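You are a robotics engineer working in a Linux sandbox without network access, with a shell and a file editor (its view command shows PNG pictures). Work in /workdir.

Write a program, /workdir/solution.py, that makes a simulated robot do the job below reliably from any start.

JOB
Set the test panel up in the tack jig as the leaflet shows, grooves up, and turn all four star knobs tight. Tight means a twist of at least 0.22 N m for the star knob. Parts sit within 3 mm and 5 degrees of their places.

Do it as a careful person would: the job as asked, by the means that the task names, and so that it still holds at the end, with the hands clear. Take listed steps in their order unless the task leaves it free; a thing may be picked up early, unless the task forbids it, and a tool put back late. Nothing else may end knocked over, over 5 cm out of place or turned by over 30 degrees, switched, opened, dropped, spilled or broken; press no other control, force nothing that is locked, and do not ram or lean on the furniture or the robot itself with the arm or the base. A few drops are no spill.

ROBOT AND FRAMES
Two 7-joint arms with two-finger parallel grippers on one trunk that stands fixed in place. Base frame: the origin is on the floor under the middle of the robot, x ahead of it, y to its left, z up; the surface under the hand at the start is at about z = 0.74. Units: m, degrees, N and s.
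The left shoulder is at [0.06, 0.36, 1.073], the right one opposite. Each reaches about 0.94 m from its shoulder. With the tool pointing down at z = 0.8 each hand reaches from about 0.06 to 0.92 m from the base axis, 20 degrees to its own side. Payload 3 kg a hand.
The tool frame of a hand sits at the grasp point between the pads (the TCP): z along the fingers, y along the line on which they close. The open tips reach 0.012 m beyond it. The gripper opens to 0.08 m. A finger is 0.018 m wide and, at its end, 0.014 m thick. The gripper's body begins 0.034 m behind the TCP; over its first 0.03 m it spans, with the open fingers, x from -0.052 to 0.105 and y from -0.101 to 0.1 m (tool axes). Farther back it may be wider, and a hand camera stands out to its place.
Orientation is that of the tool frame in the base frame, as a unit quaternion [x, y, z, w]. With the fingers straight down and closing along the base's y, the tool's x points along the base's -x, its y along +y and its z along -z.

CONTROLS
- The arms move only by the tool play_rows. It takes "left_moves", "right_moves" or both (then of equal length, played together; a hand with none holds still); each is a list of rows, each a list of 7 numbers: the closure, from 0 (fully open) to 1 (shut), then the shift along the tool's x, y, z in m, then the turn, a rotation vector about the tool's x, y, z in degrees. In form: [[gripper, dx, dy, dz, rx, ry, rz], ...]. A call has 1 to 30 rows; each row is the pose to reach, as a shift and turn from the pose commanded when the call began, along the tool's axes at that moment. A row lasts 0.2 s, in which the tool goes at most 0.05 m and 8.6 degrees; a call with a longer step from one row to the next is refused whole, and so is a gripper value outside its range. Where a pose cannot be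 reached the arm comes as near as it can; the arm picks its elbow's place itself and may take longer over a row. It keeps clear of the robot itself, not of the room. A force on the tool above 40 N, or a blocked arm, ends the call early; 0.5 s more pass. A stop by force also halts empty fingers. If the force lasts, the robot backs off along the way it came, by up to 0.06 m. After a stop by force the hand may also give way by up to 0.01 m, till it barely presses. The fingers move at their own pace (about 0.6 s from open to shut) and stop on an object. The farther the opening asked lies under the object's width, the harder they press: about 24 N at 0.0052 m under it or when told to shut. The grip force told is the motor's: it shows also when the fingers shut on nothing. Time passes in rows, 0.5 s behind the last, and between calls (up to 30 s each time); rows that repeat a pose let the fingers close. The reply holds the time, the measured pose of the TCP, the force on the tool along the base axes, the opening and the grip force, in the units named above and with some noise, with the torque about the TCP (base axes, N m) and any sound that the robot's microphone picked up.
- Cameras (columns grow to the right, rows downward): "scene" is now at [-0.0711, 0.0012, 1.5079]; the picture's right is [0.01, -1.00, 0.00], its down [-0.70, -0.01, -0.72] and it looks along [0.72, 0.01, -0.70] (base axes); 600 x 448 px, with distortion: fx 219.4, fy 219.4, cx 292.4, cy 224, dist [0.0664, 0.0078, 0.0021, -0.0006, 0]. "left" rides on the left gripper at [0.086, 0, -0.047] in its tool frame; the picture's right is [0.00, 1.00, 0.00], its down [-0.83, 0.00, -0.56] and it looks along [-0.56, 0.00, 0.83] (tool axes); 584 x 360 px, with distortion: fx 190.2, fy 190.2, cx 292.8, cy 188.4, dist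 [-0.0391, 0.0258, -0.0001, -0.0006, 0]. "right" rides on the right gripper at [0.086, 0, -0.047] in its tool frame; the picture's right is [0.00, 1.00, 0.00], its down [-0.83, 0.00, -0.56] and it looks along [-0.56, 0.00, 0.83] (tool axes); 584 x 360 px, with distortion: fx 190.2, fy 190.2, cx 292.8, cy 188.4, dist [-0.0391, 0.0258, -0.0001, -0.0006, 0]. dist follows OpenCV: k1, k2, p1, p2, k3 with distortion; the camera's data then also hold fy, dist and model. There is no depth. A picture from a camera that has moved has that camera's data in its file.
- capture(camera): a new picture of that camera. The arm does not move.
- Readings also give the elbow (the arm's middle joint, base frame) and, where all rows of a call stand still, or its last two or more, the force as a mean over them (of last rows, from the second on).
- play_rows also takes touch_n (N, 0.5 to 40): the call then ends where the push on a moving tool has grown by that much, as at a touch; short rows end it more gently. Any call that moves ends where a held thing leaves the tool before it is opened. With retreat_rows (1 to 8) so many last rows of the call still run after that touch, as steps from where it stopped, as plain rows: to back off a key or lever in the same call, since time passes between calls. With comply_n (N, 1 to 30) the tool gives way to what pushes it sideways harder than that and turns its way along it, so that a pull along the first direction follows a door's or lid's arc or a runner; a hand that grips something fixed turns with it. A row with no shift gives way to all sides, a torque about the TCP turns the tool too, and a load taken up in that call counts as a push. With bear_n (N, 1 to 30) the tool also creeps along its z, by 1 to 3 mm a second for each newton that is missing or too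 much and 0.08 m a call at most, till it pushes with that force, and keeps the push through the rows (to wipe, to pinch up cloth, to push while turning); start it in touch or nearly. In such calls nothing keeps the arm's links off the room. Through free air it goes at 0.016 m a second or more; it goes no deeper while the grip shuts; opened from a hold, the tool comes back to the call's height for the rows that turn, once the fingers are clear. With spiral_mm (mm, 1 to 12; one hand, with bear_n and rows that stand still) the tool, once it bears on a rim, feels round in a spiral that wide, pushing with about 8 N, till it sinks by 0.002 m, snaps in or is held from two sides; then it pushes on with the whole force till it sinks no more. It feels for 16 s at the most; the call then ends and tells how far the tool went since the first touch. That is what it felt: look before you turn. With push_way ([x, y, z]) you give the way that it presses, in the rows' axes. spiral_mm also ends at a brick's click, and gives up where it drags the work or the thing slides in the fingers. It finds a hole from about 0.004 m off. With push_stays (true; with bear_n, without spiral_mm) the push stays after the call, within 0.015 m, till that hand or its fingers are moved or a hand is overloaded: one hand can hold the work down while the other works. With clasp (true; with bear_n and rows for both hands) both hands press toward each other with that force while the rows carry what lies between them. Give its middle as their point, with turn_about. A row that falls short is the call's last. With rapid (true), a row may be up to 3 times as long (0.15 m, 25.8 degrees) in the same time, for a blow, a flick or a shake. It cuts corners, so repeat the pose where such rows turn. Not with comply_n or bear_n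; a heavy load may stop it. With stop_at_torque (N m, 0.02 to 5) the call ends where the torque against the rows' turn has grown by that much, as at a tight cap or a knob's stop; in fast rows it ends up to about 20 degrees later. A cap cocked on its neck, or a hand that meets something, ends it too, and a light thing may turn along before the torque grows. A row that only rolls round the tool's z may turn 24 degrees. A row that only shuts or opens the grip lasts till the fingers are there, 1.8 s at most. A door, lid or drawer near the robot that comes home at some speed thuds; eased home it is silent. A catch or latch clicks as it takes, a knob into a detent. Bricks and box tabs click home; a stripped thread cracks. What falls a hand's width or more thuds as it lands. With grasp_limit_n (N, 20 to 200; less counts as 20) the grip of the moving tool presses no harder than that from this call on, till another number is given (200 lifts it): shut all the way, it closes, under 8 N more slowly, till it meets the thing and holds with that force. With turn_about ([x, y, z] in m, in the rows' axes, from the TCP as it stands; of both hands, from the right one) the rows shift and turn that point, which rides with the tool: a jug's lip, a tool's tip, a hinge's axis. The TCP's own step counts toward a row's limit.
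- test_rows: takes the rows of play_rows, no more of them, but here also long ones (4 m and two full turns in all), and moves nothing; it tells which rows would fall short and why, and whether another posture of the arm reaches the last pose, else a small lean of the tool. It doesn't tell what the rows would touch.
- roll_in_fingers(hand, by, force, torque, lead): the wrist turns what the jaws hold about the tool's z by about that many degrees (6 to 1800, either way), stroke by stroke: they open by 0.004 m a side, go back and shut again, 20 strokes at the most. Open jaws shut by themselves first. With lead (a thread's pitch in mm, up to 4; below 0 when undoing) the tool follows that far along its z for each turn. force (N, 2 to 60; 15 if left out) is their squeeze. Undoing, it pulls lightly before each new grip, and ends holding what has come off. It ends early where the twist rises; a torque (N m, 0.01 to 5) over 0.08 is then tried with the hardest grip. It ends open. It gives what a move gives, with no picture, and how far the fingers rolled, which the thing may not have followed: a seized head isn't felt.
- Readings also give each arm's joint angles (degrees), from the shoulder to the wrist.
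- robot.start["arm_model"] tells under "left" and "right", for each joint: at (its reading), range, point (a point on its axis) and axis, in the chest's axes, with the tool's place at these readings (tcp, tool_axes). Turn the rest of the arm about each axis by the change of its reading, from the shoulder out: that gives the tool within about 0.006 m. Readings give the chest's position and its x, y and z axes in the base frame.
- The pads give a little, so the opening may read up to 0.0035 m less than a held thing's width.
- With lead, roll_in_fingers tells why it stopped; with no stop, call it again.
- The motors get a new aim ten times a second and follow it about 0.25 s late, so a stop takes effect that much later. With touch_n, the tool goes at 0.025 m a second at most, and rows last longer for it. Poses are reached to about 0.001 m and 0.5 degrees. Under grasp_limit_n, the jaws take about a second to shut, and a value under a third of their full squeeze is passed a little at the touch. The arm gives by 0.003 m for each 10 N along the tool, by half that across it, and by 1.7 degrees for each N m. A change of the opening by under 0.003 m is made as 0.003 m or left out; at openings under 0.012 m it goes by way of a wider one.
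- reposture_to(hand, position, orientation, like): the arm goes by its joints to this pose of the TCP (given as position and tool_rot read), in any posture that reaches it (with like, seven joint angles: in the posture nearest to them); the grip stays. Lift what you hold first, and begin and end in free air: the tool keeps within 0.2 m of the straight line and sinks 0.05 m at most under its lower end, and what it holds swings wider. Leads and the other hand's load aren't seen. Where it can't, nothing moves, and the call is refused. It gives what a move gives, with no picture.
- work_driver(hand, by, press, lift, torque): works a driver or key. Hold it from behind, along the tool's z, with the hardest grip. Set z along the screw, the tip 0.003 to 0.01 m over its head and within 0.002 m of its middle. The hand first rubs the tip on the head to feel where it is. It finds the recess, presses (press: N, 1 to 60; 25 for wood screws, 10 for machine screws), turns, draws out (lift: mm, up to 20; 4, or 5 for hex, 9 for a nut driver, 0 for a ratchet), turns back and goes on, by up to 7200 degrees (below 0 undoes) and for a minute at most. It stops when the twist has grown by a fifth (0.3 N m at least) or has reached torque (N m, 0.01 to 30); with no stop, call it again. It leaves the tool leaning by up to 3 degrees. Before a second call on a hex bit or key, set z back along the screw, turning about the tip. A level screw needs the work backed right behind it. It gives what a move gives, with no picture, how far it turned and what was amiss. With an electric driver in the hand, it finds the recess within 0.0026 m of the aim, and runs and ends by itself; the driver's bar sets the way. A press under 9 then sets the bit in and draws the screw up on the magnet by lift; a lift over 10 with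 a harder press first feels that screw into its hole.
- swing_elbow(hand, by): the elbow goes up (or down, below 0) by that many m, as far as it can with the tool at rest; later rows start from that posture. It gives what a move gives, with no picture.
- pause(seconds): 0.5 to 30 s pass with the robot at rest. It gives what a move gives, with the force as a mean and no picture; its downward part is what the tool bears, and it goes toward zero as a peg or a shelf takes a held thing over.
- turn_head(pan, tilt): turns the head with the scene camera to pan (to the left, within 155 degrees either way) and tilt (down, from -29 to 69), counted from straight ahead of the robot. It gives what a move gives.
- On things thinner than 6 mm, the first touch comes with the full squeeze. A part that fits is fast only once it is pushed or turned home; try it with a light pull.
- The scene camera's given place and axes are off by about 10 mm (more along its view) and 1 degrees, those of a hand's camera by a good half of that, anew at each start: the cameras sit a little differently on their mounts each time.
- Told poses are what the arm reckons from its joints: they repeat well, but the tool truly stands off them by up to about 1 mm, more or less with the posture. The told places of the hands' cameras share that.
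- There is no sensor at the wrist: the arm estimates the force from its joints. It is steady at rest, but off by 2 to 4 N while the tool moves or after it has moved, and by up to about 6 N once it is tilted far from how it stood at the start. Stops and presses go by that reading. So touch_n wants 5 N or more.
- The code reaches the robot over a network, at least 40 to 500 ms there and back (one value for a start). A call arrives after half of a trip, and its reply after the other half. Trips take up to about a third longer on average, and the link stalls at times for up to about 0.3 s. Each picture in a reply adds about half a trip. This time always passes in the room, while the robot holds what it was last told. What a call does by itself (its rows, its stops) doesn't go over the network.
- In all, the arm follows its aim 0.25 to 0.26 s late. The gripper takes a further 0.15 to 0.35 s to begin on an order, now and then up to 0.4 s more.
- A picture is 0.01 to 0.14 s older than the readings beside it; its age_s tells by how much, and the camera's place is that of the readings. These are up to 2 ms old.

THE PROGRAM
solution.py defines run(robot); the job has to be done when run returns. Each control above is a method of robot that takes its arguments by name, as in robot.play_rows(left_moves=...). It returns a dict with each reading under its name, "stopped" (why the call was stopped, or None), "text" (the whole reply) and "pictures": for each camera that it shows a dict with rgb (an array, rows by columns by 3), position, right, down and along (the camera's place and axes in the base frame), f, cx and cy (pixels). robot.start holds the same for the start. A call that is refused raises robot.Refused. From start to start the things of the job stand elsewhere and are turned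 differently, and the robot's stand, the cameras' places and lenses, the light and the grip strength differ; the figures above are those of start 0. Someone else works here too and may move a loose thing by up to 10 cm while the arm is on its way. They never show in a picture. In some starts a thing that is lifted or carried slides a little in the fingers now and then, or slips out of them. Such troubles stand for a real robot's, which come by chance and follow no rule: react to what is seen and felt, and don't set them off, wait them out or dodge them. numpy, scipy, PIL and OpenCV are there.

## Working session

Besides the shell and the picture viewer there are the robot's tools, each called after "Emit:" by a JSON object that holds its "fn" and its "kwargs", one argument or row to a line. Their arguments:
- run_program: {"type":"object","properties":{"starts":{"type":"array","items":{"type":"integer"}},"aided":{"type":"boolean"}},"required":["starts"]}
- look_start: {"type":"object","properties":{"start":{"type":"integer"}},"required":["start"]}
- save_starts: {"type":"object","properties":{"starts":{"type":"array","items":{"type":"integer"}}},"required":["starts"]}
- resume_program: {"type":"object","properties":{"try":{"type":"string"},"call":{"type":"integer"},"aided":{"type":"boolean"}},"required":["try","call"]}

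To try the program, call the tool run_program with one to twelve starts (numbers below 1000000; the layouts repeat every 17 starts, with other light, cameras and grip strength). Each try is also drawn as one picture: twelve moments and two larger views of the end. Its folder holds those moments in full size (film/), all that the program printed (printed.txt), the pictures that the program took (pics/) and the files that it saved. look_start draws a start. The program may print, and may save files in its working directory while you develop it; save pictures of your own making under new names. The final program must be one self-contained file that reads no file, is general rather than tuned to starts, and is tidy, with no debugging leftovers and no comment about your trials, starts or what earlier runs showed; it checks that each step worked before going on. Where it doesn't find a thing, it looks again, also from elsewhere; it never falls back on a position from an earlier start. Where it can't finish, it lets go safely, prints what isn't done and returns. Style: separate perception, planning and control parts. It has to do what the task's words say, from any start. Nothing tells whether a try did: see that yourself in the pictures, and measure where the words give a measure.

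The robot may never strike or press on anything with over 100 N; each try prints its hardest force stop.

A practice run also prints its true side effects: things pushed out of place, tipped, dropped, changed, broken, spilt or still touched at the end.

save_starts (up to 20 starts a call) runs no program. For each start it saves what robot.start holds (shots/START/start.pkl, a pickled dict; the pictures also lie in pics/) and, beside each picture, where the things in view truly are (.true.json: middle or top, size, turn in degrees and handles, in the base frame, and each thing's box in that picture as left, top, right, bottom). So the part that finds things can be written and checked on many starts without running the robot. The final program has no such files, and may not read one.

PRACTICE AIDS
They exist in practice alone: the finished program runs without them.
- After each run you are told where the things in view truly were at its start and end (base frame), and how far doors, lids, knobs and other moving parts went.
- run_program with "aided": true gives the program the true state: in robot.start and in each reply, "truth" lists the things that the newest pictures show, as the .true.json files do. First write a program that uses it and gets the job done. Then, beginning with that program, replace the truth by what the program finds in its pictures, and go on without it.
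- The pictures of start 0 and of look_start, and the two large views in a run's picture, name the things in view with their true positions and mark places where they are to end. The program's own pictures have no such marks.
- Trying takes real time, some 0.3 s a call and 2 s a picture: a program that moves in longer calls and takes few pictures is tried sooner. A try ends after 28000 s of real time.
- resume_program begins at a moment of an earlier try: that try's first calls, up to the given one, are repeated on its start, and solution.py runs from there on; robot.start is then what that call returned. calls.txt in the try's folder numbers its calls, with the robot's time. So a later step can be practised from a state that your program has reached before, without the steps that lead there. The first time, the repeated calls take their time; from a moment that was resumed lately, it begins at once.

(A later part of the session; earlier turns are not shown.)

```bash
cd /workdir/dev; cat src/20_models.py src/30_edges.py
```

```text
# ======================================================================
# What the things are like
# ======================================================================
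# The jig's frame lies in the middle of the plate's top, x across the planks and y along them.
# A part's frame lies in the middle of its foot, with the axes it has in the jig.

MM = 0.001
SIGNS = (-1, 1)
PLATE_THICKNESS = 0.020
STUD_X, STUD_Y, STUD_TOP = 0.0615, 0.100, 0.075
HOLE_X, HOLE_Y = 0.0845, 0.050
RACK_FLOOR = 0.004


def mm(*values):
    return np.array(values, float) * MM


def jig_model():
    solids = [box(mm(-110, 110), mm(-140, 140), (-PLATE_THICKNESS, 0), "plate")]
    holes = []
    for a in SIGNS:
        solids.append(box(a * mm(58, 70), mm(-75, 75), mm(0, 15), "rail"))
        solids.append(box(mm(-40.5, 40.5), a * mm(111.5, 116.5), mm(0, 5), "frame"))
        solids.append(box(mm(-40.5, 40.5), a * mm(75.5, 80.5), mm(0, 5), "frame"))
        solids.append(box(mm(-8.5, 8.5), a * mm(80.5, 111.5), mm(0, 5), "frame"))
        for b in SIGNS:
            solids.append(box(b * mm(35.5, 40.5), a * mm(80.5, 111.5), mm(0, 5), "frame"))
            solids.append(box(b * mm(36.5, 40.5), a * mm(50, 75.5), mm(0, 5), "frame"))
            solids.append(box(b * mm(13.5, 17.5), a * mm(50, 75.5), mm(0, 5), "frame"))
            stud = [(0.004, 0), (0.004, STUD_TOP - MM), (0.003, STUD_TOP)]
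            solids.append(lathe(stud, (b * STUD_X, a * STUD_Y), 12, "stud"))
            holes.append((b * HOLE_X, a * HOLE_Y, 0, 0.008, 1))
    return Model(solids, holes)


def backing_model():
    return Model([box(mm(-9, 9), mm(-75, 75), mm(0, 15))])


def tab_model():
    halves = [extrusion(mm((0, 0), (s * 13, 0), (s * 13, 37), (s * 2.5, 37), (0, 34.5)), 0.015) for s in SIGNS]
    return Model(halves, spacing=0.002)


def middle_model():
    deck = mm((-22, 11), (22, 11), (22, 20), (20, 22), (-20, 22), (-22, 20))
    return Model([box(mm(-27, 27), mm(-80, 80), mm(0, 11)), extrusion(deck, 0.080)])


def sill_model():
    deck = mm((-25, 11), (25, 11), (25, 22), (-23, 22), (-25, 20))
    return Model([box(mm(-20, 25), mm(-80, 80), mm(0, 11)), extrusion(deck, 0.080),
                  box(mm(3, 25), mm(-80, 80), mm(22, 38))])


def pin_model():
    return Model([lathe(mm((6.5, 0), (7.5, 1), (7.5, 16))), lathe(mm((11, 16), (11, 48.8), (8.8, 51)))], spacing=0.002)


def clamp_model():
    holes = [(0, s * STUD_Y, z, 0.0047, facing) for s in SIGNS for z, facing in ((0.012, 1), (0, -1))]
    return Model([box(mm(-11, 11), mm(-115, 115), mm(0, 12))], holes)


def knob_model():
    lobe = mm((0, 0), (12.6, -7.25), (18.6, -3.0), (20, -1.2), (20, 1.2), (18.6, 3.0), (12.6, 7.25))
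    corners = np.array([(x * k, y * k, z) for x, y in lobe for k, z in ((1, 0.012), (1, 0.0248), (0.94, 0.026))])
    lobes = [Convex(corners @ turn(UP, angle).T) for angle in range(0, 360, 60)]
    return Model(lobes + [lathe(mm((9, 0), (9, 12)), tag="hub")], spacing=0.002)


def rack_model():
    return Model([box(mm(-20, 20), mm(-100, 100), mm(0, 20))])


@lru_cache(maxsize=None)
def gripper_model(opening, whole=True):
    """The hand in its tool frame, at this opening; whole, it includes its camera and the wrist."""
    half = opening / 2
    solids = [Convex([mm(s * x, t * 103, z) for s in SIGNS for t in SIGNS for x, z in ((20, -34), (30, -100))], "body"),
              box(mm(-53, -28), mm(-16, 16), mm(-80, -44), "body")]
    if whole:
        housing = ((74, -57), (94, -46), (108, -66), (88, -80))
        solids.append(Convex([mm(x, t * 15, z) for t in SIGNS for x, z in housing], "body"))
        solids.append(lathe(mm((48, -100), (80, -200)), sides=8, tag="body"))
    for s in SIGNS:
        solids.append(box(mm(-9, 9), (s * half, s * (half + 0.0145)), mm(-7, 12), "finger"))
        shank = ((5, -5), (14.5, -5), (27, -22), (27, -34), (8, -34))
        solids.append(Convex([(x, s * (half + y * MM), z * MM) for x in mm(-10.5, 10.5) for y, z in shank], "finger"))
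    return Model(solids, spacing=0.004)


@dataclass(eq=False)
class Kind:
    """A sort of part: its shape and colour, and the turn about its z that leaves it looking the same."""
    name: str
    model: Model
    colour: str
    period: float

    @cached_property
    def height(self):
        return self.model.corners[:, 2].max()

    @cached_property
    def half(self):
        return self.model.corners[:, :2].max(0)

    @cached_property
    def middle(self):
        return np.array([0, 0, self.height / 2])

    @cached_property
    def is_long(self):
        return self.model.corners[:, 1].max() > 0.05

    @cached_property
    def symmetries(self):
        return [Pose.flat(0, 0, 0, angle) for angle in np.arange(0, 360, self.period)]

    @cached_property
    def rests(self):
        """The poses in which the part lies still on a level top at z = 0, with its middle over the origin."""
        poses, centroid = [], self.model.skin[0].mean(0)
        for axis in {"run-off tab": "xy", "stop pin": "x", "star knob": "x"}.get(self.name, "y"):
            turns = Rotation.from_euler(axis, np.arange(360)[:, None], degrees=True).as_matrix()
            heights = -((self.model.corners - centroid) @ turns[:, 2].T).min(0)
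            for angle in np.flatnonzero(heights == minimum_filter1d(heights, 25, mode="wrap")):
                pose = Pose(UP * heights[angle] - turns[angle] @ centroid, turns[angle])
                if not any((pose @ s).R[2] @ other.R[2] > 0.99 for other in poses for s in self.symmetries):
                    poses.append(pose)
        return poses

    def levelled(self, pose, share=1.0):
        """The pose, turned about the part's middle by this share of the way to the nearest of its rests."""
        up = max((pose.R @ (rest @ symmetry).R[2] for rest in self.rests for symmetry in self.symmetries),
                 key=lambda up: up[2])
        return pose.turned(np.cross(up, UP), share * np.degrees(np.arccos(min(up[2], 1))), pose(self.middle))


JIG = Kind("jig", jig_model(), "dark", 180)
BACKING = Kind("backing bar", backing_model(), "copper", 180)
TAB = Kind("run-off tab", tab_model(), "metal", 180)
MIDDLE = Kind("middle plank", middle_model(), "metal", 180)
SILL = Kind("sill plank", sill_model(), "metal", 360)
PIN = Kind("stop pin", pin_model(), "metal", 18)
CLAMP = Kind("clamp bar", clamp_model(), "blue", 180)
KNOB = Kind("star knob", knob_model(), "black", 60)
RACK = Kind("pin rack", rack_model(), "yellow", 180)
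# ======================================================================
# Perception: pictures and edge fitting
# ======================================================================

class HandCamera:
    """A hand's camera: where it is said to sit on the tool, and where it is found to sit."""

    def __init__(self, told):
        self.told = told
        self.error = np.zeros(6)
        self.table_tone = None


def ramp(values, low, high):
    return np.clip((values - low) / (high - low), 0, 1)


def camera_pose(picture):
    u, _, vt = np.linalg.svd(np.array([picture["right"], picture["down"], picture["along"]], float).T)
    return Pose(picture["position"], u @ vt)


class View:
    """One picture with its camera; hand pictures also know the tool's pose and opening."""

    def __init__(self, picture, camera=None, opening=0.08):
        self.lens = Lens(picture)
        self.told = camera_pose(picture)
        self.camera = camera
        self.opening = opening
        self.rgb = np.asarray(picture["rgb"])[..., :3]
        self.smooth = cv2.GaussianBlur(self.rgb.astype(np.float32), (0, 0), 0.6)
        self.tool = self.told @ camera.told.inv() if camera else None
        self.blockers = [(gripper_model(round(opening, 3), False), self.tool)] if camera else []

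    @property
    def pose(self):
        return self.told @ Pose.twist(self.camera.error) if self.camera else self.told

    def project(self, points, pose=None):
        pose = pose or self.pose
        return self.lens.project((points - pose.p) @ pose.R)

    def ground(self, pixels, z):
        """The points at height z that these pixels show."""
        pose = self.pose
        ways = self.lens.rays(pixels) @ pose.R.T
        return pose.p + ways * ((z - pose.p[2]) / np.minimum(ways[:, 2:], -1e-3))

    def frames(self, points, margin=3):
        """Which points fall inside the picture."""
        pose = self.pose
        q = (points - pose.p) @ pose.R
        uv = self.lens.project(q)
        h, w = self.rgb.shape[:2]
        return ((q[..., 2] > 0.02) & (uv[..., 0] > margin) & (uv[..., 0] < w - 1 - margin)
                & (uv[..., 1] > margin) & (uv[..., 1] < h - 1 - margin))

    def shows(self, points, others=(), grow=0.002):
        """Which points are in the picture and behind neither the gripper nor the other (model, pose) pairs."""
        seen = self.frames(points)
        eye = self.pose.p
        for (model, pose), margin in [(b, grow) for b in self.blockers] + [(o, 0.0) for o in others]:
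            index = np.flatnonzero(seen)
            seen[index[model.hides(pose, eye, points[index], margin)]] = False
        return seen

    @cached_property
    def tone(self):
        """Per pixel: log(red / green), log(blue / green) and log(green)."""
        logs = np.log(cv2.GaussianBlur(self.rgb.astype(np.float32), (0, 0), 0.9) + 4)
        return np.dstack([logs[..., 0] - logs[..., 1], logs[..., 2] - logs[..., 1], logs[..., 1]])

    @cached_property
    def colours(self):
        """How much each pixel looks like each material, judged against the table top in the same picture."""
        table = self.camera.table_tone
        for _ in range(2):
            like = self.tone[(np.abs(self.tone - table) < (0.06, 0.08, 0.9)).all(-1)]
            if len(like) > 3000:
                table = np.median(like, axis=0)
        red, blue, light = np.moveaxis(self.tone - table.astype(np.float32), -1, 0)
        neutral = ramp(blue, 0.10, 0.24) * ramp(blue, 0.58, 0.44)
        return {"metal": neutral * ramp(light, -1.4, -0.9),
                "black": np.maximum(neutral * ramp(light, 0.5, 0.0), ramp(light, -0.8, -1.1) * ramp(red, 0.2, 0.1)),
                "dark": neutral * ramp(light, -0.15, -0.40),
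                "blue": ramp(blue, 0.40, 0.60),
                "copper": ramp(red, 0.07, 0.20),
                "yellow": ramp(blue, -0.25, -0.55) * ramp(red, 0.25, 0.12),
                "brass": ramp(blue, -0.05, -0.25),
                "table": ramp(np.abs(blue), 0.20, 0.10) * ramp(np.abs(red), 0.14, 0.07) * ramp(light, -1.0, -0.7)}

    @cached_property
    def clear(self):
        """A mask of the pixels that the gripper leaves free."""
        h, w = self.rgb.shape[:2]
        pixels = np.stack(np.meshgrid(np.arange(0, w, 2), np.arange(0, h, 2)), -1)
        free = self.shows(self.pose(unit(self.lens.rays(pixels)) * 0.3), grow=0.001).reshape(pixels.shape[:2])
        return cv2.resize(cv2.erode(free.astype(np.float32), np.ones((3, 3)), borderValue=0), (w, h))

    def sample(self, pixels, image=None):
        image = self.smooth if image is None else image
        shape = pixels.shape[:-1]
        flat = pixels.reshape(-1, 2).astype(np.float32)
        padded = np.zeros((-(-len(flat) // 256) * 256 + 256, 2), np.float32)
        padded[:len(flat)] = flat
        values = cv2.remap(image, padded.reshape(-1, 256, 2), None, cv2.INTER_LINEAR, borderMode=cv2.BORDER_REPLICATE)
        return values.reshape(-1, *image.shape[2:])[:len(flat)].reshape(*shape, *image.shape[2:])


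class EdgeSet:
    """The visible edge points of a posed model in one view, and the picture edges found next to them."""

    STEP = 0.5

    def __init__(self, view, model, pose, others=(), choose=None, rim_only=False):
        self.view, self.model = view, model
        points = pose(model.points)
        to_eye = unit(view.pose.p - points)
        facing_upper = ((model.upper @ pose.R.T) * to_eye).sum(1)
        facing_lower = ((model.lower @ pose.R.T) * to_eye).sum(1)
        outline = facing_upper * facing_lower < 0
        usable = outline | (model.sharp & (np.maximum(facing_upper, facing_lower) > 0))
        if choose is not None:
            usable &= choose(model, facing_upper, facing_lower)
        index = np.flatnonzero(usable)
        index = index[view.shows(points[index], [(model, pose), *others])]
        pixels = view.project(points[index])
        along = view.project(points[index] + 0.001 * model.tangents[index] @ pose.R.T) - pixels
        long_enough = np.linalg.norm(along, axis=1) > 0.15
        self.index, self.pixels, self.along = index[long_enough], pixels[long_enough], unit(along[long_enough])
        self.local = model.points[self.index]
        self.normal = self.along[:, ::-1] * (1, -1)
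        front = np.where((facing_upper > 0)[:, None], model.upper, model.lower)[self.index]
        back = np.where((facing_upper > 0)[:, None], model.lower, model.upper)[self.index]
        outward = unit(back - front * (back * front).sum(1, keepdims=True)) @ pose.R.T
        away = view.project(points[self.index] + 0.001 * outward) - self.pixels
        self.normal *= np.where((away * self.normal).sum(1) < 0, -1, 1)[:, None]
        if rim_only and len(self.index):
            beside = view.pose(unit(view.lens.rays(self.pixels + 2 * self.normal)) * 2.0)
            rim = ~model.hides(pose, view.pose.p, beside) | (model.tags[self.index] == "hole")
            self.index, self.pixels, self.along, self.normal, self.local = (
                values[rim] for values in (self.index, self.pixels, self.along, self.normal, self.local))

    def profiles(self, reach, image=None):
        """Picture values across each edge point, from inside the face outward."""
        offsets = np.arange(-reach - 1, reach + 1.01, self.STEP)
        spots = (self.pixels[:, None, None] + offsets[None, :, None, None] * self.normal[:, None, None]
                 + np.array([-1.0, 0.0, 1.0])[None, None, :, None] * self.along[:, None, None])
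        return offsets, self.view.sample(spots, image).mean(2)

    def search(self, reach, polarity=None, floor=3.0):
        """Find the edge near each point. Polarity is +1 for a face brighter than its outside, -1 for darker."""
        offsets, values = self.profiles(reach)
        change = values[:, 2:] - values[:, :-2]
        grey = change.mean(2)
        strength = np.sqrt(grey ** 2 + 4 * ((change - grey[..., None]) ** 2).mean(2))
        if polarity is not None:
            sign = polarity[self.index][:, None]
            strength = np.where(sign == 0, strength, np.maximum(-sign * grey, 0))
        return self._take_peaks(offsets[1:-1], strength, reach, floor)

    def search_colour(self, reach, colour):
        """Find, near each point, where this colour ends."""
        offsets, values = self.profiles(reach + 1, self.view.colours[colour])
        return self._take_peaks(offsets[3:-3], np.maximum(values[:, :-6] - values[:, 6:], 0), reach, 0.15)

    def _take_peaks(self, offsets, strength, reach, floor):
        inner = strength[:, 1:-1]
        peak = (inner >= strength[:, :-2]) & (inner > strength[:, 2:])
        merit = np.where(peak, np.sqrt(inner), 0) * np.exp(-0.5 * (offsets[1:-1] / (0.7 * reach)) ** 2)
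        best = merit.argmax(1) + 1
        rows = np.arange(len(best))
        a, b, c = strength[rows, best - 1], strength[rows, best], strength[rows, best + 1]
        fraction = np.clip(0.5 * (a - c) / np.minimum(a - 2 * b + c, -1e-6), -0.5, 0.5)
        self.offset = offsets[best] + fraction * self.STEP
        self.found = self.pixels + self.offset[:, None] * self.normal
        self.weight = np.where(merit.max(1, initial=0) > 0, np.clip((b - floor) / (3 * floor), 0, 1), 0)
        return self

    def misfit(self, pose, camera=None):
        """Pixels from the model's edges at this pose to the edges that were found."""
        return ((self.view.project(pose(self.local), camera) - self.found) * self.normal).sum(1)

    def matched(self, within=1.0):
        return (np.abs(self.offset) < within) & (self.weight > 0.1)


def robust_fit(misfit, weight, start, spread, scale, rounds=3):
    """Gauss-Newton with Cauchy weights; the parameters are drawn toward zero with the given spreads."""
    x = np.array(start, float)
    for _ in range(rounds):
        r = misfit(x)
        J = np.column_stack([(misfit(x + step) - r) / 1e-5 for step in np.eye(len(x)) * 1e-5])
        w = weight / (1 + (r / scale) ** 2) / max(scale, 1.0) ** 2
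        prior = 1 / np.asarray(spread, float) ** 2
        information = J.T @ (J * w[:, None]) + np.diag(prior)
        x -= np.linalg.solve(information, J.T @ (w * r) + prior * x)
    return x, information
```

```bash
cd /workdir/dev; cat src/40_finding.py
```

```text
# ======================================================================
# Perception: finding the jig and the parts
# ======================================================================

@dataclass(eq=False)
class Thing:
    """A part at a pose, how well pictures showed it there, and whether that was from close by and several sides."""
    kind: Kind
    pose: Pose
    score: float = 0.0
    sure: bool = False

    @property
    def body(self):
        return self.kind.model, self.pose

    @property
    def centre(self):
        return self.pose(self.kind.middle)

    @property
    def is_upright(self):
        return self.pose.tilt < 3

    def distance_to(self, pose):
        """How far the part would have to move at any point to be at this pose, or at one that looks the same."""
        corners = self.kind.model.corners
        return min(np.linalg.norm((self.pose @ symmetry)(corners) - pose(corners), axis=1).max()
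                   for symmetry in self.kind.symmetries)


class TopView:
    """Several pictures laid over each other as one map of a level plane."""

    CELL = 0.0025

    def __init__(self, views, low, high):
        self.views = views
        xs, ys = (np.arange(low[k], high[k], self.CELL) for k in (0, 1))
        self.cells = np.stack(np.meshgrid(xs, ys, indexing="ij"), -1)

    def layer(self, colour, z):
        """The share of this colour in each cell at height z; near and steep views count most, unseen cells are 0.4."""
        points = np.dstack([self.cells, np.full(self.cells.shape[:2], z)]).astype(np.float32)
        total, weight = 0.4e-4, 1e-4
        for view in self.views:
            way = view.pose.p - points
            fineness = ramp(way[..., 2] / np.linalg.norm(way, axis=-1) ** 3, 1.5, 40)
            share, clear = np.moveaxis(view.sample(view.project(points), np.dstack([view.colours[colour], view.clear])),
                                       -1, 0)
            total, weight = total + fineness * clear * share, weight + fineness * clear
        return (total / weight).astype(np.float32)

    def table_outline(self, z):
        """The convex outline of the table top."""
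        mask = cv2.morphologyEx((self.layer("table", z) > 0.6).astype(np.uint8), cv2.MORPH_OPEN, np.ones((7, 7)))
        _, labels, stats, _ = cv2.connectedComponentsWithStats(mask)
        large = np.isin(labels, 1 + np.flatnonzero(stats[1:, 4] > 0.2 * stats[1:, 4].max()))
        return cv2.convexHull(self.cells[large].astype(np.float32))

    def within(self, pose, half):
        return (np.abs((self.cells - pose.p[:2]) @ pose.R[:2, :2]) < half).all(-1)

    def rectangles(self, colour, z, half, yaws, count, taken=(), least=0.3):
        """The best level poses for a rectangle of this colour and half size, clear of the taken things."""
        share = self.layer(colour, z)
        for thing in taken:
            share[self.within(thing.pose, thing.kind.half + 0.002)] = 0
        reach = int((np.hypot(*half) + 0.012) / self.CELL)
        grid = np.stack(np.meshgrid(*[np.arange(-reach, reach + 1) * self.CELL] * 2, indexing="ij"), -1)
        best, best_yaw = np.full(share.shape, -1.0), np.zeros(share.shape)
        for yaw in yaws:
            beyond = (np.abs(grid @ turn(UP, yaw)[:2, :2]) - half).max(-1)
            inside, ring = ramp(beyond, 0.001, -0.001), ramp(np.abs(beyond - 0.006), 0.005, 0.003)
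            score = cv2.filter2D(share, -1, (inside / inside.sum() - ring / ring.sum()).astype(np.float32))
            best_yaw[score > best] = yaw
            best = np.maximum(best, score)
        found = []
        while len(found) < count and best.max() > least:
            cell = np.unravel_index(best.argmax(), best.shape)
            found.append(Pose.flat(*self.cells[cell], z, best_yaw[cell]))
            best[self.within(found[-1], np.array(half) * 1.4 + 0.004)] = -1
        return found


def nudged(pose, v):
    """The pose shifted by v[0:3] and turned about the vertical by v[3] radians."""
    return Pose(pose.p + v[:3], turn(UP, np.degrees(v[3])) @ pose.R)


def jig_edges(model, facing_upper, facing_lower):
    fittings = np.isin(model.tags, ("frame", "rail", "hole"))
    return (model.upper[:, 2] > 0.99) & (fittings | ((model.tags == "plate") & (facing_lower < 0)))


JIG_POLARITY = np.where(JIG.model.tags == "plate", 0, 1)


def find_jig(views, table_z):
    """The rough pose of the jig: the dark rectangle of its plate."""
    z = table_z + PLATE_THICKNESS
    top = TopView(views, (0.35, -0.5), (1.1, 0.5))
    found = top.rectangles(JIG.colour, z, (0.110, 0.140), np.arange(-45, 46, 3), 1, least=0.35)
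    return found[0] if found else None


def plate_edges(model, facing_upper, facing_lower):
    return model.tags == "plate"


def fit_mount(views, jig):
    """Fit the jig's pose and the camera's mounting error: first by the plate's dark outline, then by all edges."""
    camera, x = views[0].camera, np.zeros(10)
    camera.error = x[4:]
    for reach in (30, 20, 14, 9, 7, 5, 4, 3, 2, 2):
        if reach > 10:
            sets = [EdgeSet(view, JIG.model, nudged(jig, x), (), plate_edges, True).search_colour(reach, JIG.colour)
                    for view in views]
            spread = [0.05, 0.05, 0.003, 0.2] + [0.01] * 6
        else:
            sets = [EdgeSet(view, JIG.model, nudged(jig, x), (), jig_edges).search(reach, JIG_POLARITY)
                    for view in views]
            spread = [0.05, 0.05, 0.01, 0.2] + [0.01] * 3 + [0.02] * 3

        def misfit(v):
            return np.concatenate([e.misfit(nudged(jig, v), e.view.told @ Pose.twist(v[4:])) for e in sets])

        x, _ = robust_fit(misfit, np.concatenate([e.weight for e in sets]), x, spread, max(reach / 4, 0.5))
        camera.error = x[4:]
    return nudged(jig, x), np.concatenate([e.matched() for e in sets]).mean()


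def calibrate(views, rough):
    """The jig's pose, with the camera's mounting error set so that all the pictures agree on it; None if they don't."""
    for shift in mm((0, 0, 0), (12, 0, 0), (-12, 0, 0), (0, 12, 0), (0, -12, 0), (0, 0, 12), (0, 0, -12)):
        jig, agreement = fit_mount(views, rough.shifted(shift))
        if agreement > 0.88:
            return jig
    return None


def top_edges(model, facing_upper, facing_lower):
    return model.upper[:, 2] > 0.6


def telling_edges(kind, pose, view, others):
    """Bright metal mirrors the table in its sides, so only its top shows well; other parts show by their outline."""
    if kind.colour == "metal":
        return EdgeSet(view, kind.model, pose, others, top_edges)
    return EdgeSet(view, kind.model, pose, others, rim_only=True)


def fit_upright(kind, pose, views, others=(), by_colour=True):
    """Slide and turn an upright part till its edges meet those in the pictures, at first perhaps by its colour."""
    x = np.zeros(4)
    views = [v for v in views if v.frames(pose(kind.model.cloud)).mean() > 0.3]
    for reach in ((9, 5, 3, 2) if by_colour else (6, 4, 3, 2)) if views else ():
        sets = [telling_edges(kind, nudged(pose, x), view, others) for view in views]
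        sets = [e.search_colour(reach, kind.colour) if by_colour and reach > 3 else e.search(reach) for e in sets]
        x, _ = robust_fit(lambda v: np.concatenate([e.misfit(nudged(pose, v)) for e in sets]),
                          np.concatenate([e.weight for e in sets]), x, (0.01, 0.01, 1e-5, 0.2), max(reach / 4, 0.5), 2)
    pose = nudged(pose, x)
    return Thing(kind, pose, likeness(kind, pose, views, others))


def top_points(kind, pose):
    points, normals = kind.model.skin
    ups = normals @ pose.R[2]
    return pose(points[ups > ups.max() - 0.2])


def likeness(kind, pose, views, others=()):
    """From 0 to 1: how well the pictures show this part at this pose, by its colour and its edges."""
    tops = top_points(kind, pose)
    fills, edges = [], []
    for view in views:
        seen = view.shows(tops, [(kind.model, pose), *others])
        if seen.mean() > 0.25:
            fills.append(view.sample(view.project(tops[seen]), view.colours[kind.colour]))
            e = telling_edges(kind, pose, view, others).search(2.5, floor=3.0)
            edges.append(e.weight * np.exp(-0.5 * (e.offset / 0.9) ** 2))
    if not edges or not len(np.concatenate(edges)):
        return 0.0
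    return float(ramp(np.concatenate(fills).mean(), 0.2, 0.8) * np.concatenate(edges).mean())


def refit(kind, pose, views, others):
    """An upright part that should be about at this pose, as the pictures show it."""
    return max((fit_upright(kind, pose, views, others, by_colour)
                for by_colour in (True, False)), key=lambda fit: fit.score)


def is_in_sight(thing, views, others):
    """Whether at least two pictures show most of the thing's top from close by."""
    tops = top_points(thing.kind, thing.pose)
    return sum((view.shows(tops, [thing.body, *others]) & (np.linalg.norm(tops - view.pose.p, axis=1) < 0.3)).mean()
               > 0.6
               for view in views) >= 2


def is_gone(thing, view, others):
    """Whether the picture plainly shows bare table where the thing should be."""
    tops = top_points(thing.kind, thing.pose)
    seen = view.shows(tops, [thing.body, *others]) & (np.linalg.norm(tops - view.pose.p, axis=1) < 0.35)
    return seen.mean() > 0.5 and view.sample(view.project(tops[seen]), view.colours["table"]).mean() > 0.45


def guesses(kind, top, table_z, count, taken):
    """Rough poses at which the map shows something like this part's top."""
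    half, height, foot = kind.half, kind.height, table_z
    yaws = np.arange(0, 180, 3 if kind.is_long else 15)
    if kind in (MIDDLE, SILL):
        half, height = (0.024, 0.080), 0.027
    elif kind is KNOB:
        half, yaws = (0.015, 0.015), (0,)
    elif kind is PIN:
        half, yaws, foot = (0.009, 0.009), (0,), table_z + RACK_FLOOR
    return [pose.raised(-height) for pose in top.rectangles(kind.colour, foot + height, half, yaws, count, taken, 0.2)]


def best_fit(kinds, guess, views, others):
    """The likeliest part near a rough pose, among these kinds and the turns that look alike from afar."""
    fits = []
    for kind in kinds:
        plank = kind in (MIDDLE, SILL)
        for angle, step in itertools.product({SILL: (0, 180), TAB: (0, 90), KNOB: (0, 20, 40)}.get(kind, (0,)),
                                             (-0.006, 0, 0.006) if plank else (0,)):
            fits.append(fit_upright(kind, guess @ Pose.flat(step, 0, 0, angle), views, others, by_colour=not plank))
    return max(fits, key=lambda thing: thing.score)


def overlap(a, b):
    return (a.kind.model.distance(a.pose.inv()(b.pose(b.kind.model.cloud))) < -0.003).any()


def stands_alone(thing, views, known):
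    """From 0 to 1: whether there is table top round the part, and its looks aren't just those of a known thing."""
    (a, b), steps = thing.kind.half + 0.010, np.linspace(-1, 1, 12)
    ring = thing.pose([point for t in steps for s in SIGNS for point in ((s * a, t * b, 0), (t * a, s * b, 0))])
    tops = top_points(thing.kind, thing.pose)[::3]
    grey = [other.body for other in known if other.kind.colour in ("metal", "black", "dark")]
    around, fresh = [], []
    for view in views:
        spots = ring[view.shows(ring, [thing.body, *(other.body for other in known)])]
        around += list(view.sample(view.project(spots), view.colours["table"] + view.colours["yellow"]))
        behind = view.ground(view.project(tops), thing.pose.p[2])
        if view.shows(tops).mean() > 0.5:
            fresh.append(view.shows(behind, grey).mean())
    return float(ramp(np.mean(around or [1]), 0.3, 0.6) * ramp(max(fresh, default=0), 0.2, 0.6))


def find_parts(top, table_z, wanted, known=(), least=0.35):
    """Upright parts on the table: up to wanted[kind] of each kind, apart from the known things."""
    found = []
    for group in ((CLAMP, BACKING), (MIDDLE, SILL), (KNOB, TAB, PIN), (RACK,)):
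        taken, fits = [*known, *found], []
        others = [thing.body for thing in taken]
        for kinds in [group] if SILL in group else [(kind,) for kind in group]:
            count = sum(wanted.get(kind, 0) for kind in kinds)
            apart = [thing for thing in taken if {thing.kind, kinds[0]} != {PIN, RACK}]
            for guess in guesses(kinds[0], top, table_z, count + 5, apart) if count else ():
                near = sorted(top.views, key=lambda view: np.linalg.norm(view.pose.p - guess.p))[:4]
                if stands_alone(Thing(kinds[0], guess), near, apart) > 0.2:
                    fits.append(best_fit(kinds, guess, near, others))
                    fits[-1].score *= stands_alone(fits[-1], near, apart)
        for thing in sorted(fits, key=lambda thing: -thing.score):
            room = sum(other.kind is thing.kind for other in found) < wanted.get(thing.kind, 0)
            clash = any(overlap(other, thing) for other in (*known, *found) if {thing.kind, other.kind} != {PIN, RACK})
            if room and thing.score > least and not clash:
                found.append(thing)
    return found


def fit_jig(jig, view, others):
    """The jig's pose as this one picture shows it, which takes out the arm's own error at this place."""
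    x = np.zeros(4)
    for reach in (5, 3, 2):
        edges = EdgeSet(view, JIG.model, nudged(jig, x), others, jig_edges).search(reach, JIG_POLARITY)
        x, _ = robust_fit(lambda v: edges.misfit(nudged(jig, v)), 0.3 * edges.weight, x,
                          (0.001, 0.001, 0.0003, 0.01), max(reach / 4, 0.5), 2)
    return nudged(jig, x)
```

```bash
cd /workdir/dev; cat src/45_search.py src/47_held.py
```

```text
# ======================================================================
# Perception: a part that may lie any way
# ======================================================================

DIRECTIONS = 8


def edge_maps(view):
    """For each of some directions across an edge: per pixel, from 0 to 1, whether such an edge runs through it."""
    image = 20 * np.sqrt(view.smooth + 20)
    gx, gy = (cv2.Sobel(image, cv2.CV_32F, *order) / 8 for order in ((1, 0), (0, 1)))
    strengths, crests = [], []
    for angle in np.arange(DIRECTIONS) * np.pi / DIRECTIONS:
        cos, sin = float(np.cos(angle)), float(np.sin(angle))
        x, y = np.meshgrid(np.arange(-3, 4), np.arange(-3, 4))
        along = np.exp(-((x * cos + y * sin) / 0.6) ** 2 - ((y * cos - x * sin) / 2.2) ** 2)
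        change = cv2.filter2D(gx * cos + gy * sin, -1, along / along.sum())
        grey = change.mean(2)
        strength = np.sqrt(grey ** 2 + 4 * ((change - grey[..., None]) ** 2).mean(2))
        beside = [cv2.warpAffine(strength, np.array([[1, 0, k * cos], [0, 1, k * sin]]), grey.shape[::-1])
                  for k in (1, -1, 3, -3)]
        crests.append(np.where(strength >= np.maximum(*beside[:2]), strength - np.minimum(*beside[2:]), 0))
        strengths.append(strength)
    strengths = np.array(strengths)
    return (ramp(np.array(crests), 1.2, 6.0) * ramp(strengths / (strengths.max(0) + 1e-6), 0.7, 0.9)).astype(np.float32)


def widened(image, width):
    """Each value also counts nearby, fading out at about twice this many pixels."""
    result = grown = image
    for step in range(1, int(2 * width) + 1):
        grown = cv2.dilate(grown, cv2.getStructuringElement(cv2.MORPH_CROSS if step % 2 else cv2.MORPH_RECT, (3, 3)))
        result = np.maximum(result, grown * np.float32(np.exp(-0.5 * (step / width) ** 2)))
    return result


class Evidence:
    """What one picture shows of a kind of part, beyond the known things."""

    def __init__(self, view, kind, known, table_z):
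        self.view, self.kind, self.eye = view, kind, view.pose
        h, w = view.rgb.shape[:2]
        pixels = np.stack(np.meshgrid(np.arange(0, w, 2), np.arange(0, h, 2)), -1) + 0.5
        ways = unit(view.lens.rays(pixels)) @ self.eye.R.T
        ranges = [(table_z - self.eye.p[2]) / np.minimum(ways[:, 2], -1e-3)]
        ranges += [thing.kind.model.ranges(thing.pose, self.eye.p, ways) for thing in known]
        alike = np.array([False] + [TINTS[thing.kind.colour] == TINTS[kind.colour]
                                    for thing in known])[np.argmin(ranges, axis=0)]
        alike = cv2.resize(cv2.dilate(alike.reshape(pixels.shape[:2]).astype(np.float32), np.ones((3, 3))), (w, h))
        depth = cv2.resize(np.min(ranges, axis=0).reshape(pixels.shape[:2]).astype(np.float32), (w, h))
        self.depth = np.where(view.clear > 0.5, depth + 0.004, 0)
        self.fill = np.array([np.minimum(view.colours[kind.colour] - 0.5, 0.5 - 0.5 * alike),
                              2 * view.colours["brass"] - 0.7])
        self.explained = np.zeros((DIRECTIONS, h, w), np.float32)
        for thing in known:
            model = thing.kind.model
            _, spot, _ = self.trace(model.points[model.sharp][None], model.tangents[model.sharp][None],
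                                    thing.pose.R[None], thing.pose.p[None])
            for shift in (-1, 0, 1):
                self.explained[(spot[0] + shift) % DIRECTIONS, spot[1], spot[2]] = 1
        self.explained = np.array([cv2.dilate(layer, cv2.getStructuringElement(cv2.MORPH_ELLIPSE, (7, 7)))
                                   for layer in self.explained])
        self.edges = edge_maps(view) * (1 - self.explained) * view.clear
        self.merits = {}

    def merit(self, width):
        """Per direction and pixel: what an edge of the part earns there, if it may be this many pixels off."""
        if width not in self.merits:
            near = np.array([widened(layer, width) for layer in self.edges])
            chance = np.array([cv2.GaussianBlur(layer, (0, 0), 4 + 2 * width) for layer in near])
            self.merits[width] = near - 0.7 * chance - 0.2 * (1 - self.explained)
        return self.merits[width]

    def sees(self, points):
        """Which points, given in the camera's axes, are in plain sight, and their rows and columns."""
        u, v = np.moveaxis(np.rint(self.view.lens.project(points)).astype(np.int32), -1, 0)
        h, w = self.depth.shape
        u, v = np.clip(u, 0, w - 1), np.clip(v, 0, h - 1)
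        seen = (points[..., 2] > 0.03) & ((points * points).sum(-1) < self.depth[v, u] ** 2)
        return seen, v[seen], u[seen]

    def trace(self, points, tangents, R, p):
        """For edge points at many poses: whose each visible one is, its direction and pixel, and its pixels per metre."""
        turns = (self.eye.R.T @ R).transpose(0, 2, 1)
        points, tangents = points @ turns + ((p - self.eye.p) @ self.eye.R)[:, None], tangents @ turns
        seen, rows, columns = self.sees(points)
        points, tangents = points[seen], tangents[seen]
        along = (tangents[:, :2] - points[:, :2] * (tangents[:, 2:] / points[:, 2:])) / points[:, 2:]
        direction = np.rint(np.arctan2(along[:, 0], -along[:, 1]) * DIRECTIONS / np.pi).astype(int) % DIRECTIONS
        return np.nonzero(seen)[0], (direction, rows, columns), np.minimum(np.hypot(*along.T), 7) * self.view.lens.f[0]

    def support(self, R, p, width, count):
        """For many poses: the pixels of edge that speak for the part there, less those against, and the most there could be."""
        model = self.kind.model
        samples, lengths = model.aspects
        aspect = (np.einsum("nij,ni->nj", R, self.eye.p - p - R @ self.kind.middle) @ BEARINGS.T).argmax(1)
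        index = samples[aspect, :count]
        owner, spot, size = self.trace(model.points[index], model.tangents[index], R, p)
        size *= lengths[aspect][owner] / count
        merit, most = np.bincount(owner, self.merit(width)[spot] * size, len(p)), np.bincount(owner, size, len(p))
        pick = np.linspace(0, len(model.skin[0]) - 1, count).astype(int)
        points, normals = (values[pick] for values in model.skin)
        on_top = R[:, 2] @ normals.T > (0.5 if self.kind.colour == "metal" else -0.5)
        owner, index = np.nonzero(on_top & model.skin_aspects[aspect][:, pick])
        seen, rows, columns = self.sees((np.einsum("nij,nj->ni", R[owner], points[index]) + p[owner]
                                         - self.eye.p) @ self.eye.R)
        on_hub = (points[index[seen], 2] < 0.0119) & (self.kind is KNOB)
        fill = np.bincount(owner[seen], self.fill[on_hub.astype(int), rows, columns],
                           len(p)) / (np.bincount(owner[seen], minlength=len(p)) + 1)
        return merit + 0.3 * fill * most, most

    def novelty(self, points):
        """How much that isn't explained shows about each point, and whether it is in sight."""
        edges = cv2.GaussianBlur(self.edges.max(0), (0, 0), 8)
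        image = ramp(edges, 0.0, 0.12) + cv2.GaussianBlur(2 * np.maximum(self.fill[0], 0), (0, 0), 3)
        seen, rows, columns = self.sees((points - self.eye.p) @ self.eye.R)
        values = np.zeros(len(points))
        values[seen] = image[rows, columns]
        return values, seen


TINTS = {"metal": "grey", "dark": "grey", "black": "grey", "blue": "blue", "copper": "copper", "yellow": "yellow"}


class Terrain:
    """The height of the table and the known things on it."""

    CELL = 0.002

    def __init__(self, things, table_z):
        self.heights = np.full((750, 1000), table_z, np.float32)
        for thing in things:
            points = thing.pose(thing.kind.model.cloud)
            np.maximum.at(self.heights, self.cell(points), points[:, 2])
        self.heights = cv2.erode(cv2.dilate(self.heights, np.ones((3, 3))), np.ones((4, 4)))

    def cell(self, points):
        return (np.clip(points[..., 0] / self.CELL, 0, 749).astype(int),
                np.clip((points[..., 1] + 1) / self.CELL, 0, 999).astype(int))

    def settle(self, kind, R, middles):
        """The positions at which the part touches down when it is let down in these orientations at these places."""
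        cloud = kind.model.cloud
        cloud = np.vstack([cloud[:: len(cloud) // 150 + 1], kind.model.corners[:: len(kind.model.corners) // 50 + 1]])
        p = middles - R @ kind.middle
        points = cloud @ R.transpose(0, 2, 1) + p[:, None]
        return p + UP * (self.heights[self.cell(points)] - points[..., 2]).max(1)[:, None]


def total_support(evidences, R, p, width, count):
    merit = np.zeros(len(p))
    for start in range(0, len(p), 4000):
        part = slice(start, start + 4000)
        merit[part] = sum(evidence.support(R[part], p[part], width, count)[0] for evidence in evidences)
    return merit


def best_apart(kind, R, p, merit, count, size):
    """The indices of the best poses, with just one of those that nearly fill the same space."""
    axes = R[:, :, 1 if kind.is_long else 2] * kind.model.radius
    keys = np.floor(np.column_stack([p + R @ kind.middle, axes]) / size).astype(int)
    order = np.argsort(-merit)[:count * 30]
    return order[np.sort(np.unique(keys[order], axis=0, return_index=True)[1])][:count]


def tumbled(kind, hints, count, rng):
    """Orientations and middles that a long part may come to if it falls from one of these poses and rolls over."""
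    hints = [hints[i] for i in rng.integers(len(hints), size=count)]
    R = np.array([hint.R for hint in hints]) @ Rotation.from_rotvec(rng.normal(0, (0, 0.9, 0), (count, 3))).as_matrix()
    R = Rotation.from_rotvec(rng.normal(0, 0.04, (count, 3))).as_matrix() @ R
    return R, np.array([hint(kind.middle) for hint in hints]) + rng.normal(0, (0.014, 0.008, 0), (count, 3))


def rough_poses(kind, evidences, terrain, area, hints):
    """Scatter the part over the places where the pictures show something new, and breed the poses that fit best."""
    rng = np.random.default_rng(0)
    spots = np.column_stack([area, terrain.heights[terrain.cell(area)]])
    interest = np.zeros(len(spots))
    for height in (0.012, 0.025, 0.04) if kind.is_long else (0.012, 0.025):
        values, seen = np.sum([evidence.novelty(spots + UP * height) for evidence in evidences], axis=0)
        interest = np.maximum(interest, values / (seen + 0.7))
    chances = interest ** 5 + 1e-9
    count = 40000
    middles = spots[rng.choice(len(spots), count, p=chances / chances.sum())] + rng.normal(0, 0.003, (count, 3))
    rests = np.array([rest.R for rest in kind.rests])[rng.integers(len(kind.rests), size=count)]
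    tilts = rng.normal(0, (0.15 if kind.is_long else 0.35, 0.35, 0), (count, 3)) * (rng.random((count, 1)) < 0.4)
    R = (Rotation.from_rotvec(UP * rng.uniform(0, 2 * np.pi, (count, 1)))
         * Rotation.from_rotvec(tilts)).as_matrix() @ rests
    if kind.is_long and hints:
        R[:8000], middles[:8000] = tumbled(kind, hints, 8000, rng)
    p = np.vstack([terrain.settle(kind, R[i:i + 4000], middles[i:i + 4000]) for i in range(0, count, 4000)])
    merit = total_support(evidences, R, p, 4, 32)
    for width, points, keep, size in ((4, 48, 300, 0.006), (4, 48, 200, 0.004), (2.5, 64, 120, 0.003),
                                      (2.5, 64, 80, 0.002),
                                      (1.5, 96, 50, 0.0015), (1.5, 96, 30, 0.001), (1.5, 160, 20, 0.0007)):
        best = np.repeat(best_apart(kind, R, p, merit, keep, 3 * size + 0.006), 6000 // keep // (points // 48))
        R, p = jiggled(kind, R[best], p[best], size * np.append(False, best[1:] == best[:-1]), terrain, rng)
        merit = total_support(evidences, R, p, width, points)
    return [Pose(p[i], R[i]) for i in best_apart(kind, R, p, merit, 4, 0.015)]


def jiggled(kind, R, p, sizes, terrain, rng):
    """The poses shifted and turned at random, so that the part's ends move by about these sizes, and set down again."""
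    extent = np.ptp(kind.model.corners, axis=0) / 2
    sizes = sizes[:, None] * (rng.random((len(p), 6)) < 0.5) * rng.normal(size=(len(p), 6))
    middles = p + R @ kind.middle + np.einsum("nij,nj->ni", R, sizes[:, :3] * (1, 3 if kind.is_long else 1, 1))
    R = R @ Rotation.from_rotvec(sizes[:, 3:] / np.sqrt(extent @ extent - extent ** 2)).as_matrix()
    return R, terrain.settle(kind, R, middles)


def fit_freely(kind, pose, views, others, reaches=(4, 3, 2, 2)):
    """Shift and turn a part in every way till its edges meet those in the pictures."""
    x, middle = np.zeros(6), Pose(kind.middle)

    def moved(v):
        return pose @ middle @ Pose.twist(v) @ middle.inv()

    for reach in reaches:
        sets = [EdgeSet(view, kind.model, moved(x), others).search(reach) for view in views]
        x, _ = robust_fit(lambda v: np.concatenate([e.misfit(moved(v)) for e in sets]),
                          np.concatenate([e.weight for e in sets]), x, [0.004] * 3 + [0.1] * 3, max(reach / 4, 0.5), 2)
    return moved(x)


def squared_up(kind, pose, terrain):
    """The pose put right if the part nearly lies flat on something, in one of its rests."""
    level, corners = kind.levelled(pose), kind.model.corners
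    gaps = np.unique(terrain.heights[terrain.cell(pose(kind.model.cloud))]) - level(corners)[:, 2].min()
    level = level.raised(gaps[np.abs(gaps).argmin()])
    return (level if level.angle_to(pose) < 14
            and np.linalg.norm(level(corners) - pose(corners), axis=1).max() < 0.0045 else pose)


def groove_contrast(pose, views, others):
    """How much more than a plain face a backing bar at this pose shows lengthwise streaks where its groove would be."""
    grid = np.stack(np.meshgrid(np.arange(-5, 5.1, 0.5), np.arange(-65, 66, 5), [15]), -1)[:, :, 0]
    points, contrasts = pose(grid * MM), []
    for view in views:
        to_eye = view.pose.p - points[:, 10]
        seen = view.shows(points.reshape(-1, 3), others).reshape(grid.shape[:2]).all(1)
        seen &= (unit(to_eye) @ pose.R[:, 2] > 0.3) & (np.linalg.norm(to_eye, axis=1) < 0.25)
        if seen.sum() > 5:
            red = np.log(view.sample(view.project(points[seen]))[..., 0] + 4)
            contrasts.append(np.abs(np.median(red[:, 4:] + red[:, :-4] - 2 * red[:, 2:-2], axis=0)).max() - 0.035)
    return max(contrasts, default=0.0)


def right_way_up(kind, pose, views, others):
    """A bar's outline is the same upside down: a clamp bar then counts as upright, and a backing bar is told by its groove."""
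    both = pose, pose.turned(pose.R[:, 1], 180, pose(kind.middle))
    if kind is BACKING:
        return max(both, key=lambda pose: groove_contrast(pose, views, others) + 0.003 * pose.R[2, 2])
    return min(both, key=lambda pose: pose.tilt) if kind is CLAMP else pose


def find_lying(kind, views, known, table_z, area, hints=()):
    """The likeliest pose of a part over these spots, however it lies; the hints are poses that it may well be at."""
    evidences = [Evidence(view, kind, known, table_z) for view in views]
    terrain, middle = Terrain(known, table_z), Pose(kind.middle)
    others = [thing.body for thing in known]
    poses = rough_poses(kind, evidences, terrain, area, hints)
    for axis, angle in (((0, 1, 0), 90), ((0, 1, 0), 180), ((0, 1, 0), 270), ((1, 0, 0), 180), (UP, 90), (UP, 180)):
        poses.append(poses[0] @ middle @ Pose(R=turn(axis, angle)) @ middle.inv())
    poses = [fit_freely(kind, pose, views, others) for pose in (*poses, *hints)]
    R, p = np.array([pose.R for pose in poses]), np.array([pose.p for pose in poses])
    merit, most = np.sum([evidence.support(R, p, 1.0, 160) for evidence in evidences], axis=0)
    best = merit.argmax()
    found = Thing(kind, right_way_up(kind, poses[best], views, others), merit[best] / (most[best] + 100))
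    found.pose = (next((hint for hint in hints if found.distance_to(hint) < 0.003), None)
                  or squared_up(kind, found.pose, terrain))
    return found


def identify(kind, views, known, table_z, area, hints):
    """The likeliest part of this kind over these spots; it scores higher if the search for upright parts finds the same."""
    top = TopView(views, area.min(0) - kind.half.max(), area.max(0) + kind.half.max())
    standing = find_parts(top, table_z, {kind: 1}, known)
    if kind is PIN:
        standing = [pin for pin in standing if any(other.kind is RACK and overlap(other, pin) for other in known)]
    found = find_lying(kind, views, known, table_z, area, [thing.pose for thing in standing] + hints)
    found.score += 0.08 * any(found.distance_to(thing.pose) < 0.003 for thing in standing)
    return found


def perched(kind, place, views, others):
    """The pose of a backing bar or tab at its place if an edge has caught on the low frame there; it takes several views to tell."""
    if kind not in (BACKING, TAB) or len(views) < 2:
        return None
    tipped = [place.turned(axis, sign * 12, place(kind.middle)).raised(0.0025) for axis in place.R.T[:2]
              for sign in SIGNS if kind is TAB]
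    poses = [fit_freely(kind, start, views, others, (6, 4, 3, 2, 2)) for start in (place, *tipped)]
    pose = max(poses, key=lambda pose: likeness(kind, pose, views, others))
    return pose if (pose(kind.model.corners) - place(kind.model.corners))[:, 2].max() > 0.003 else None


def find_seated(kind, views, others, places):
    """A part that plainly sits at or on one of these places in the jig, or None. Only a plank can sit level some way off it."""
    fits = [(best_fit((kind,), place, views, others), place)
            for place in places if is_in_sight(Thing(kind, place), views, others)]
    fits = [Thing(kind, perched(kind, place, views, others) or fit.pose, fit.score) for fit, place in fits
            if fit.score > 0.45 and fit.distance_to(place) < (0.02 if kind in (MIDDLE, SILL) else 0.0035)]
    return max(fits, key=lambda fit: fit.score, default=None)
# ======================================================================
# Perception: a part between the pads (its pose is in the tool's frame)
# ======================================================================

LEAST_SLIDE = 0.002


def slide_ways(view):
    """In the tool's frame: the way down along the pads, the way across them and the level way along them."""
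    down = unit((-UP @ view.tool.R) * (1, 0, 1))
    return np.array([down, (0, 1, 0), np.cross(down, (0, 1, 0))])


def side_edges(model, facing_upper, facing_lower):
    return top_edges(model, facing_upper, facing_lower) & (np.abs(model.tangents[:, 1]) >= 0.9)


def end_edges(model, facing_upper, facing_lower):
    return top_edges(model, facing_upper, facing_lower) & (np.abs(model.tangents[:, 1]) < 0.9)


def held_edges(kind, pose, view, others, reach):
    """The edges found along the sides and at the end of a long part's top; copper's end shows best by its colour."""
    sides, end = (EdgeSet(view, kind.model, pose, others, choose) for choose in (side_edges, end_edges))
    return (sides.search(reach, floor=2.0), end.search_colour(reach, kind.colour) if kind is BACKING
            else end.search(reach, floor=2.0))


def end_shows(thing, view, others):
    """Whether the end of a long part is where it should be, as far as the picture takes it in."""
    _, end = held_edges(thing.kind, thing.pose, view, others, 7)
    return len(end.index) < 4 or end.weight.mean() > 0.65


def fit_held(kind, held, view, others, slide, along, swing):
    """Slide and swing a long part from this guess till its edges meet those in the picture: (merit, pose, slide)."""
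    ways, start, x = slide_ways(view), np.array([slide * MM, 0, along * MM, np.radians(swing), 0]), np.zeros(5)

    def moved(v):
        v = v + start
        return Pose(v[:3] @ ways, Rotation.from_rotvec(v[3] * ways[1] + v[4] * ways[0]).as_matrix()) @ held

    spread = (0.0015 if slide else 0.0005, 0.0008, 0.003, 0.05 if swing else 0.003, 0.008)
    for reach in (6, 4, 3, 2):
        sets = held_edges(kind, view.tool @ moved(x), view, others, reach)
        x, _ = robust_fit(lambda v: np.concatenate([e.misfit(view.tool @ moved(v)) for e in sets]),
                          0.3 * np.concatenate([e.weight for e in sets]), x, spread, max(reach / 4, 0.5), 2)
    sides, end = (e.weight @ np.exp(-0.5 * (e.offset / 0.8) ** 2) / (len(e.index) + 1)
                  for e in held_edges(kind, view.tool @ moved(x), view, others, 2.5))
    merit = 0.7 * sides + 0.3 * end - 0.06 * (slide != 0) - 0.08 * (swing != 0) - 0.015 * abs(x[2] / MM + along)
    return merit, moved(x), x[0] + start[0]


def find_held(kind, held, view, known, table_z):
    """The pose of a part that may have slid down between the pads; a slide smaller than one picture can tell is left out."""
    ways = slide_ways(view)
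    if kind.is_long and (view.tool @ held).tilt < 20:
        starts = [(0, along, 0) for along in (0, -2, 2)] + [(slide, 0, 0) for slide in (3, 6, 9, 12)]
        starts += [(slide, 0, swing) for slide in (0, 4) for swing in (-6, 6)]
        others = [thing.body for thing in known]
        _, seen, slide = max((fit_held(kind, held, view, others, *start) for start in starts), key=lambda fit: fit[0])
        note('  slide', M(slide), round(_, 2))
    else:
        moves = MM * np.array(list(itertools.product(np.arange(-2, 14, 0.5), (-0.8, -0.4, 0, 0.4, 0.8), [0])))
        R = np.tile(view.tool.R @ held.R, (len(moves), 1, 1))
        merit, most = Evidence(view, kind, known, table_z).support(R, view.tool(held.p + moves @ ways), 1.5, 96)
        slide = moves[(merit / (most.mean() + 1) - 5 * np.minimum(np.abs(moves).sum(1), 0.008)).argmax(), 0]
        note('  slide', M(slide))
        seen = held.shifted(ways[0] * slide)
    return seen.shifted(-ways[0] * slide * (slide < LEAST_SLIDE))
```

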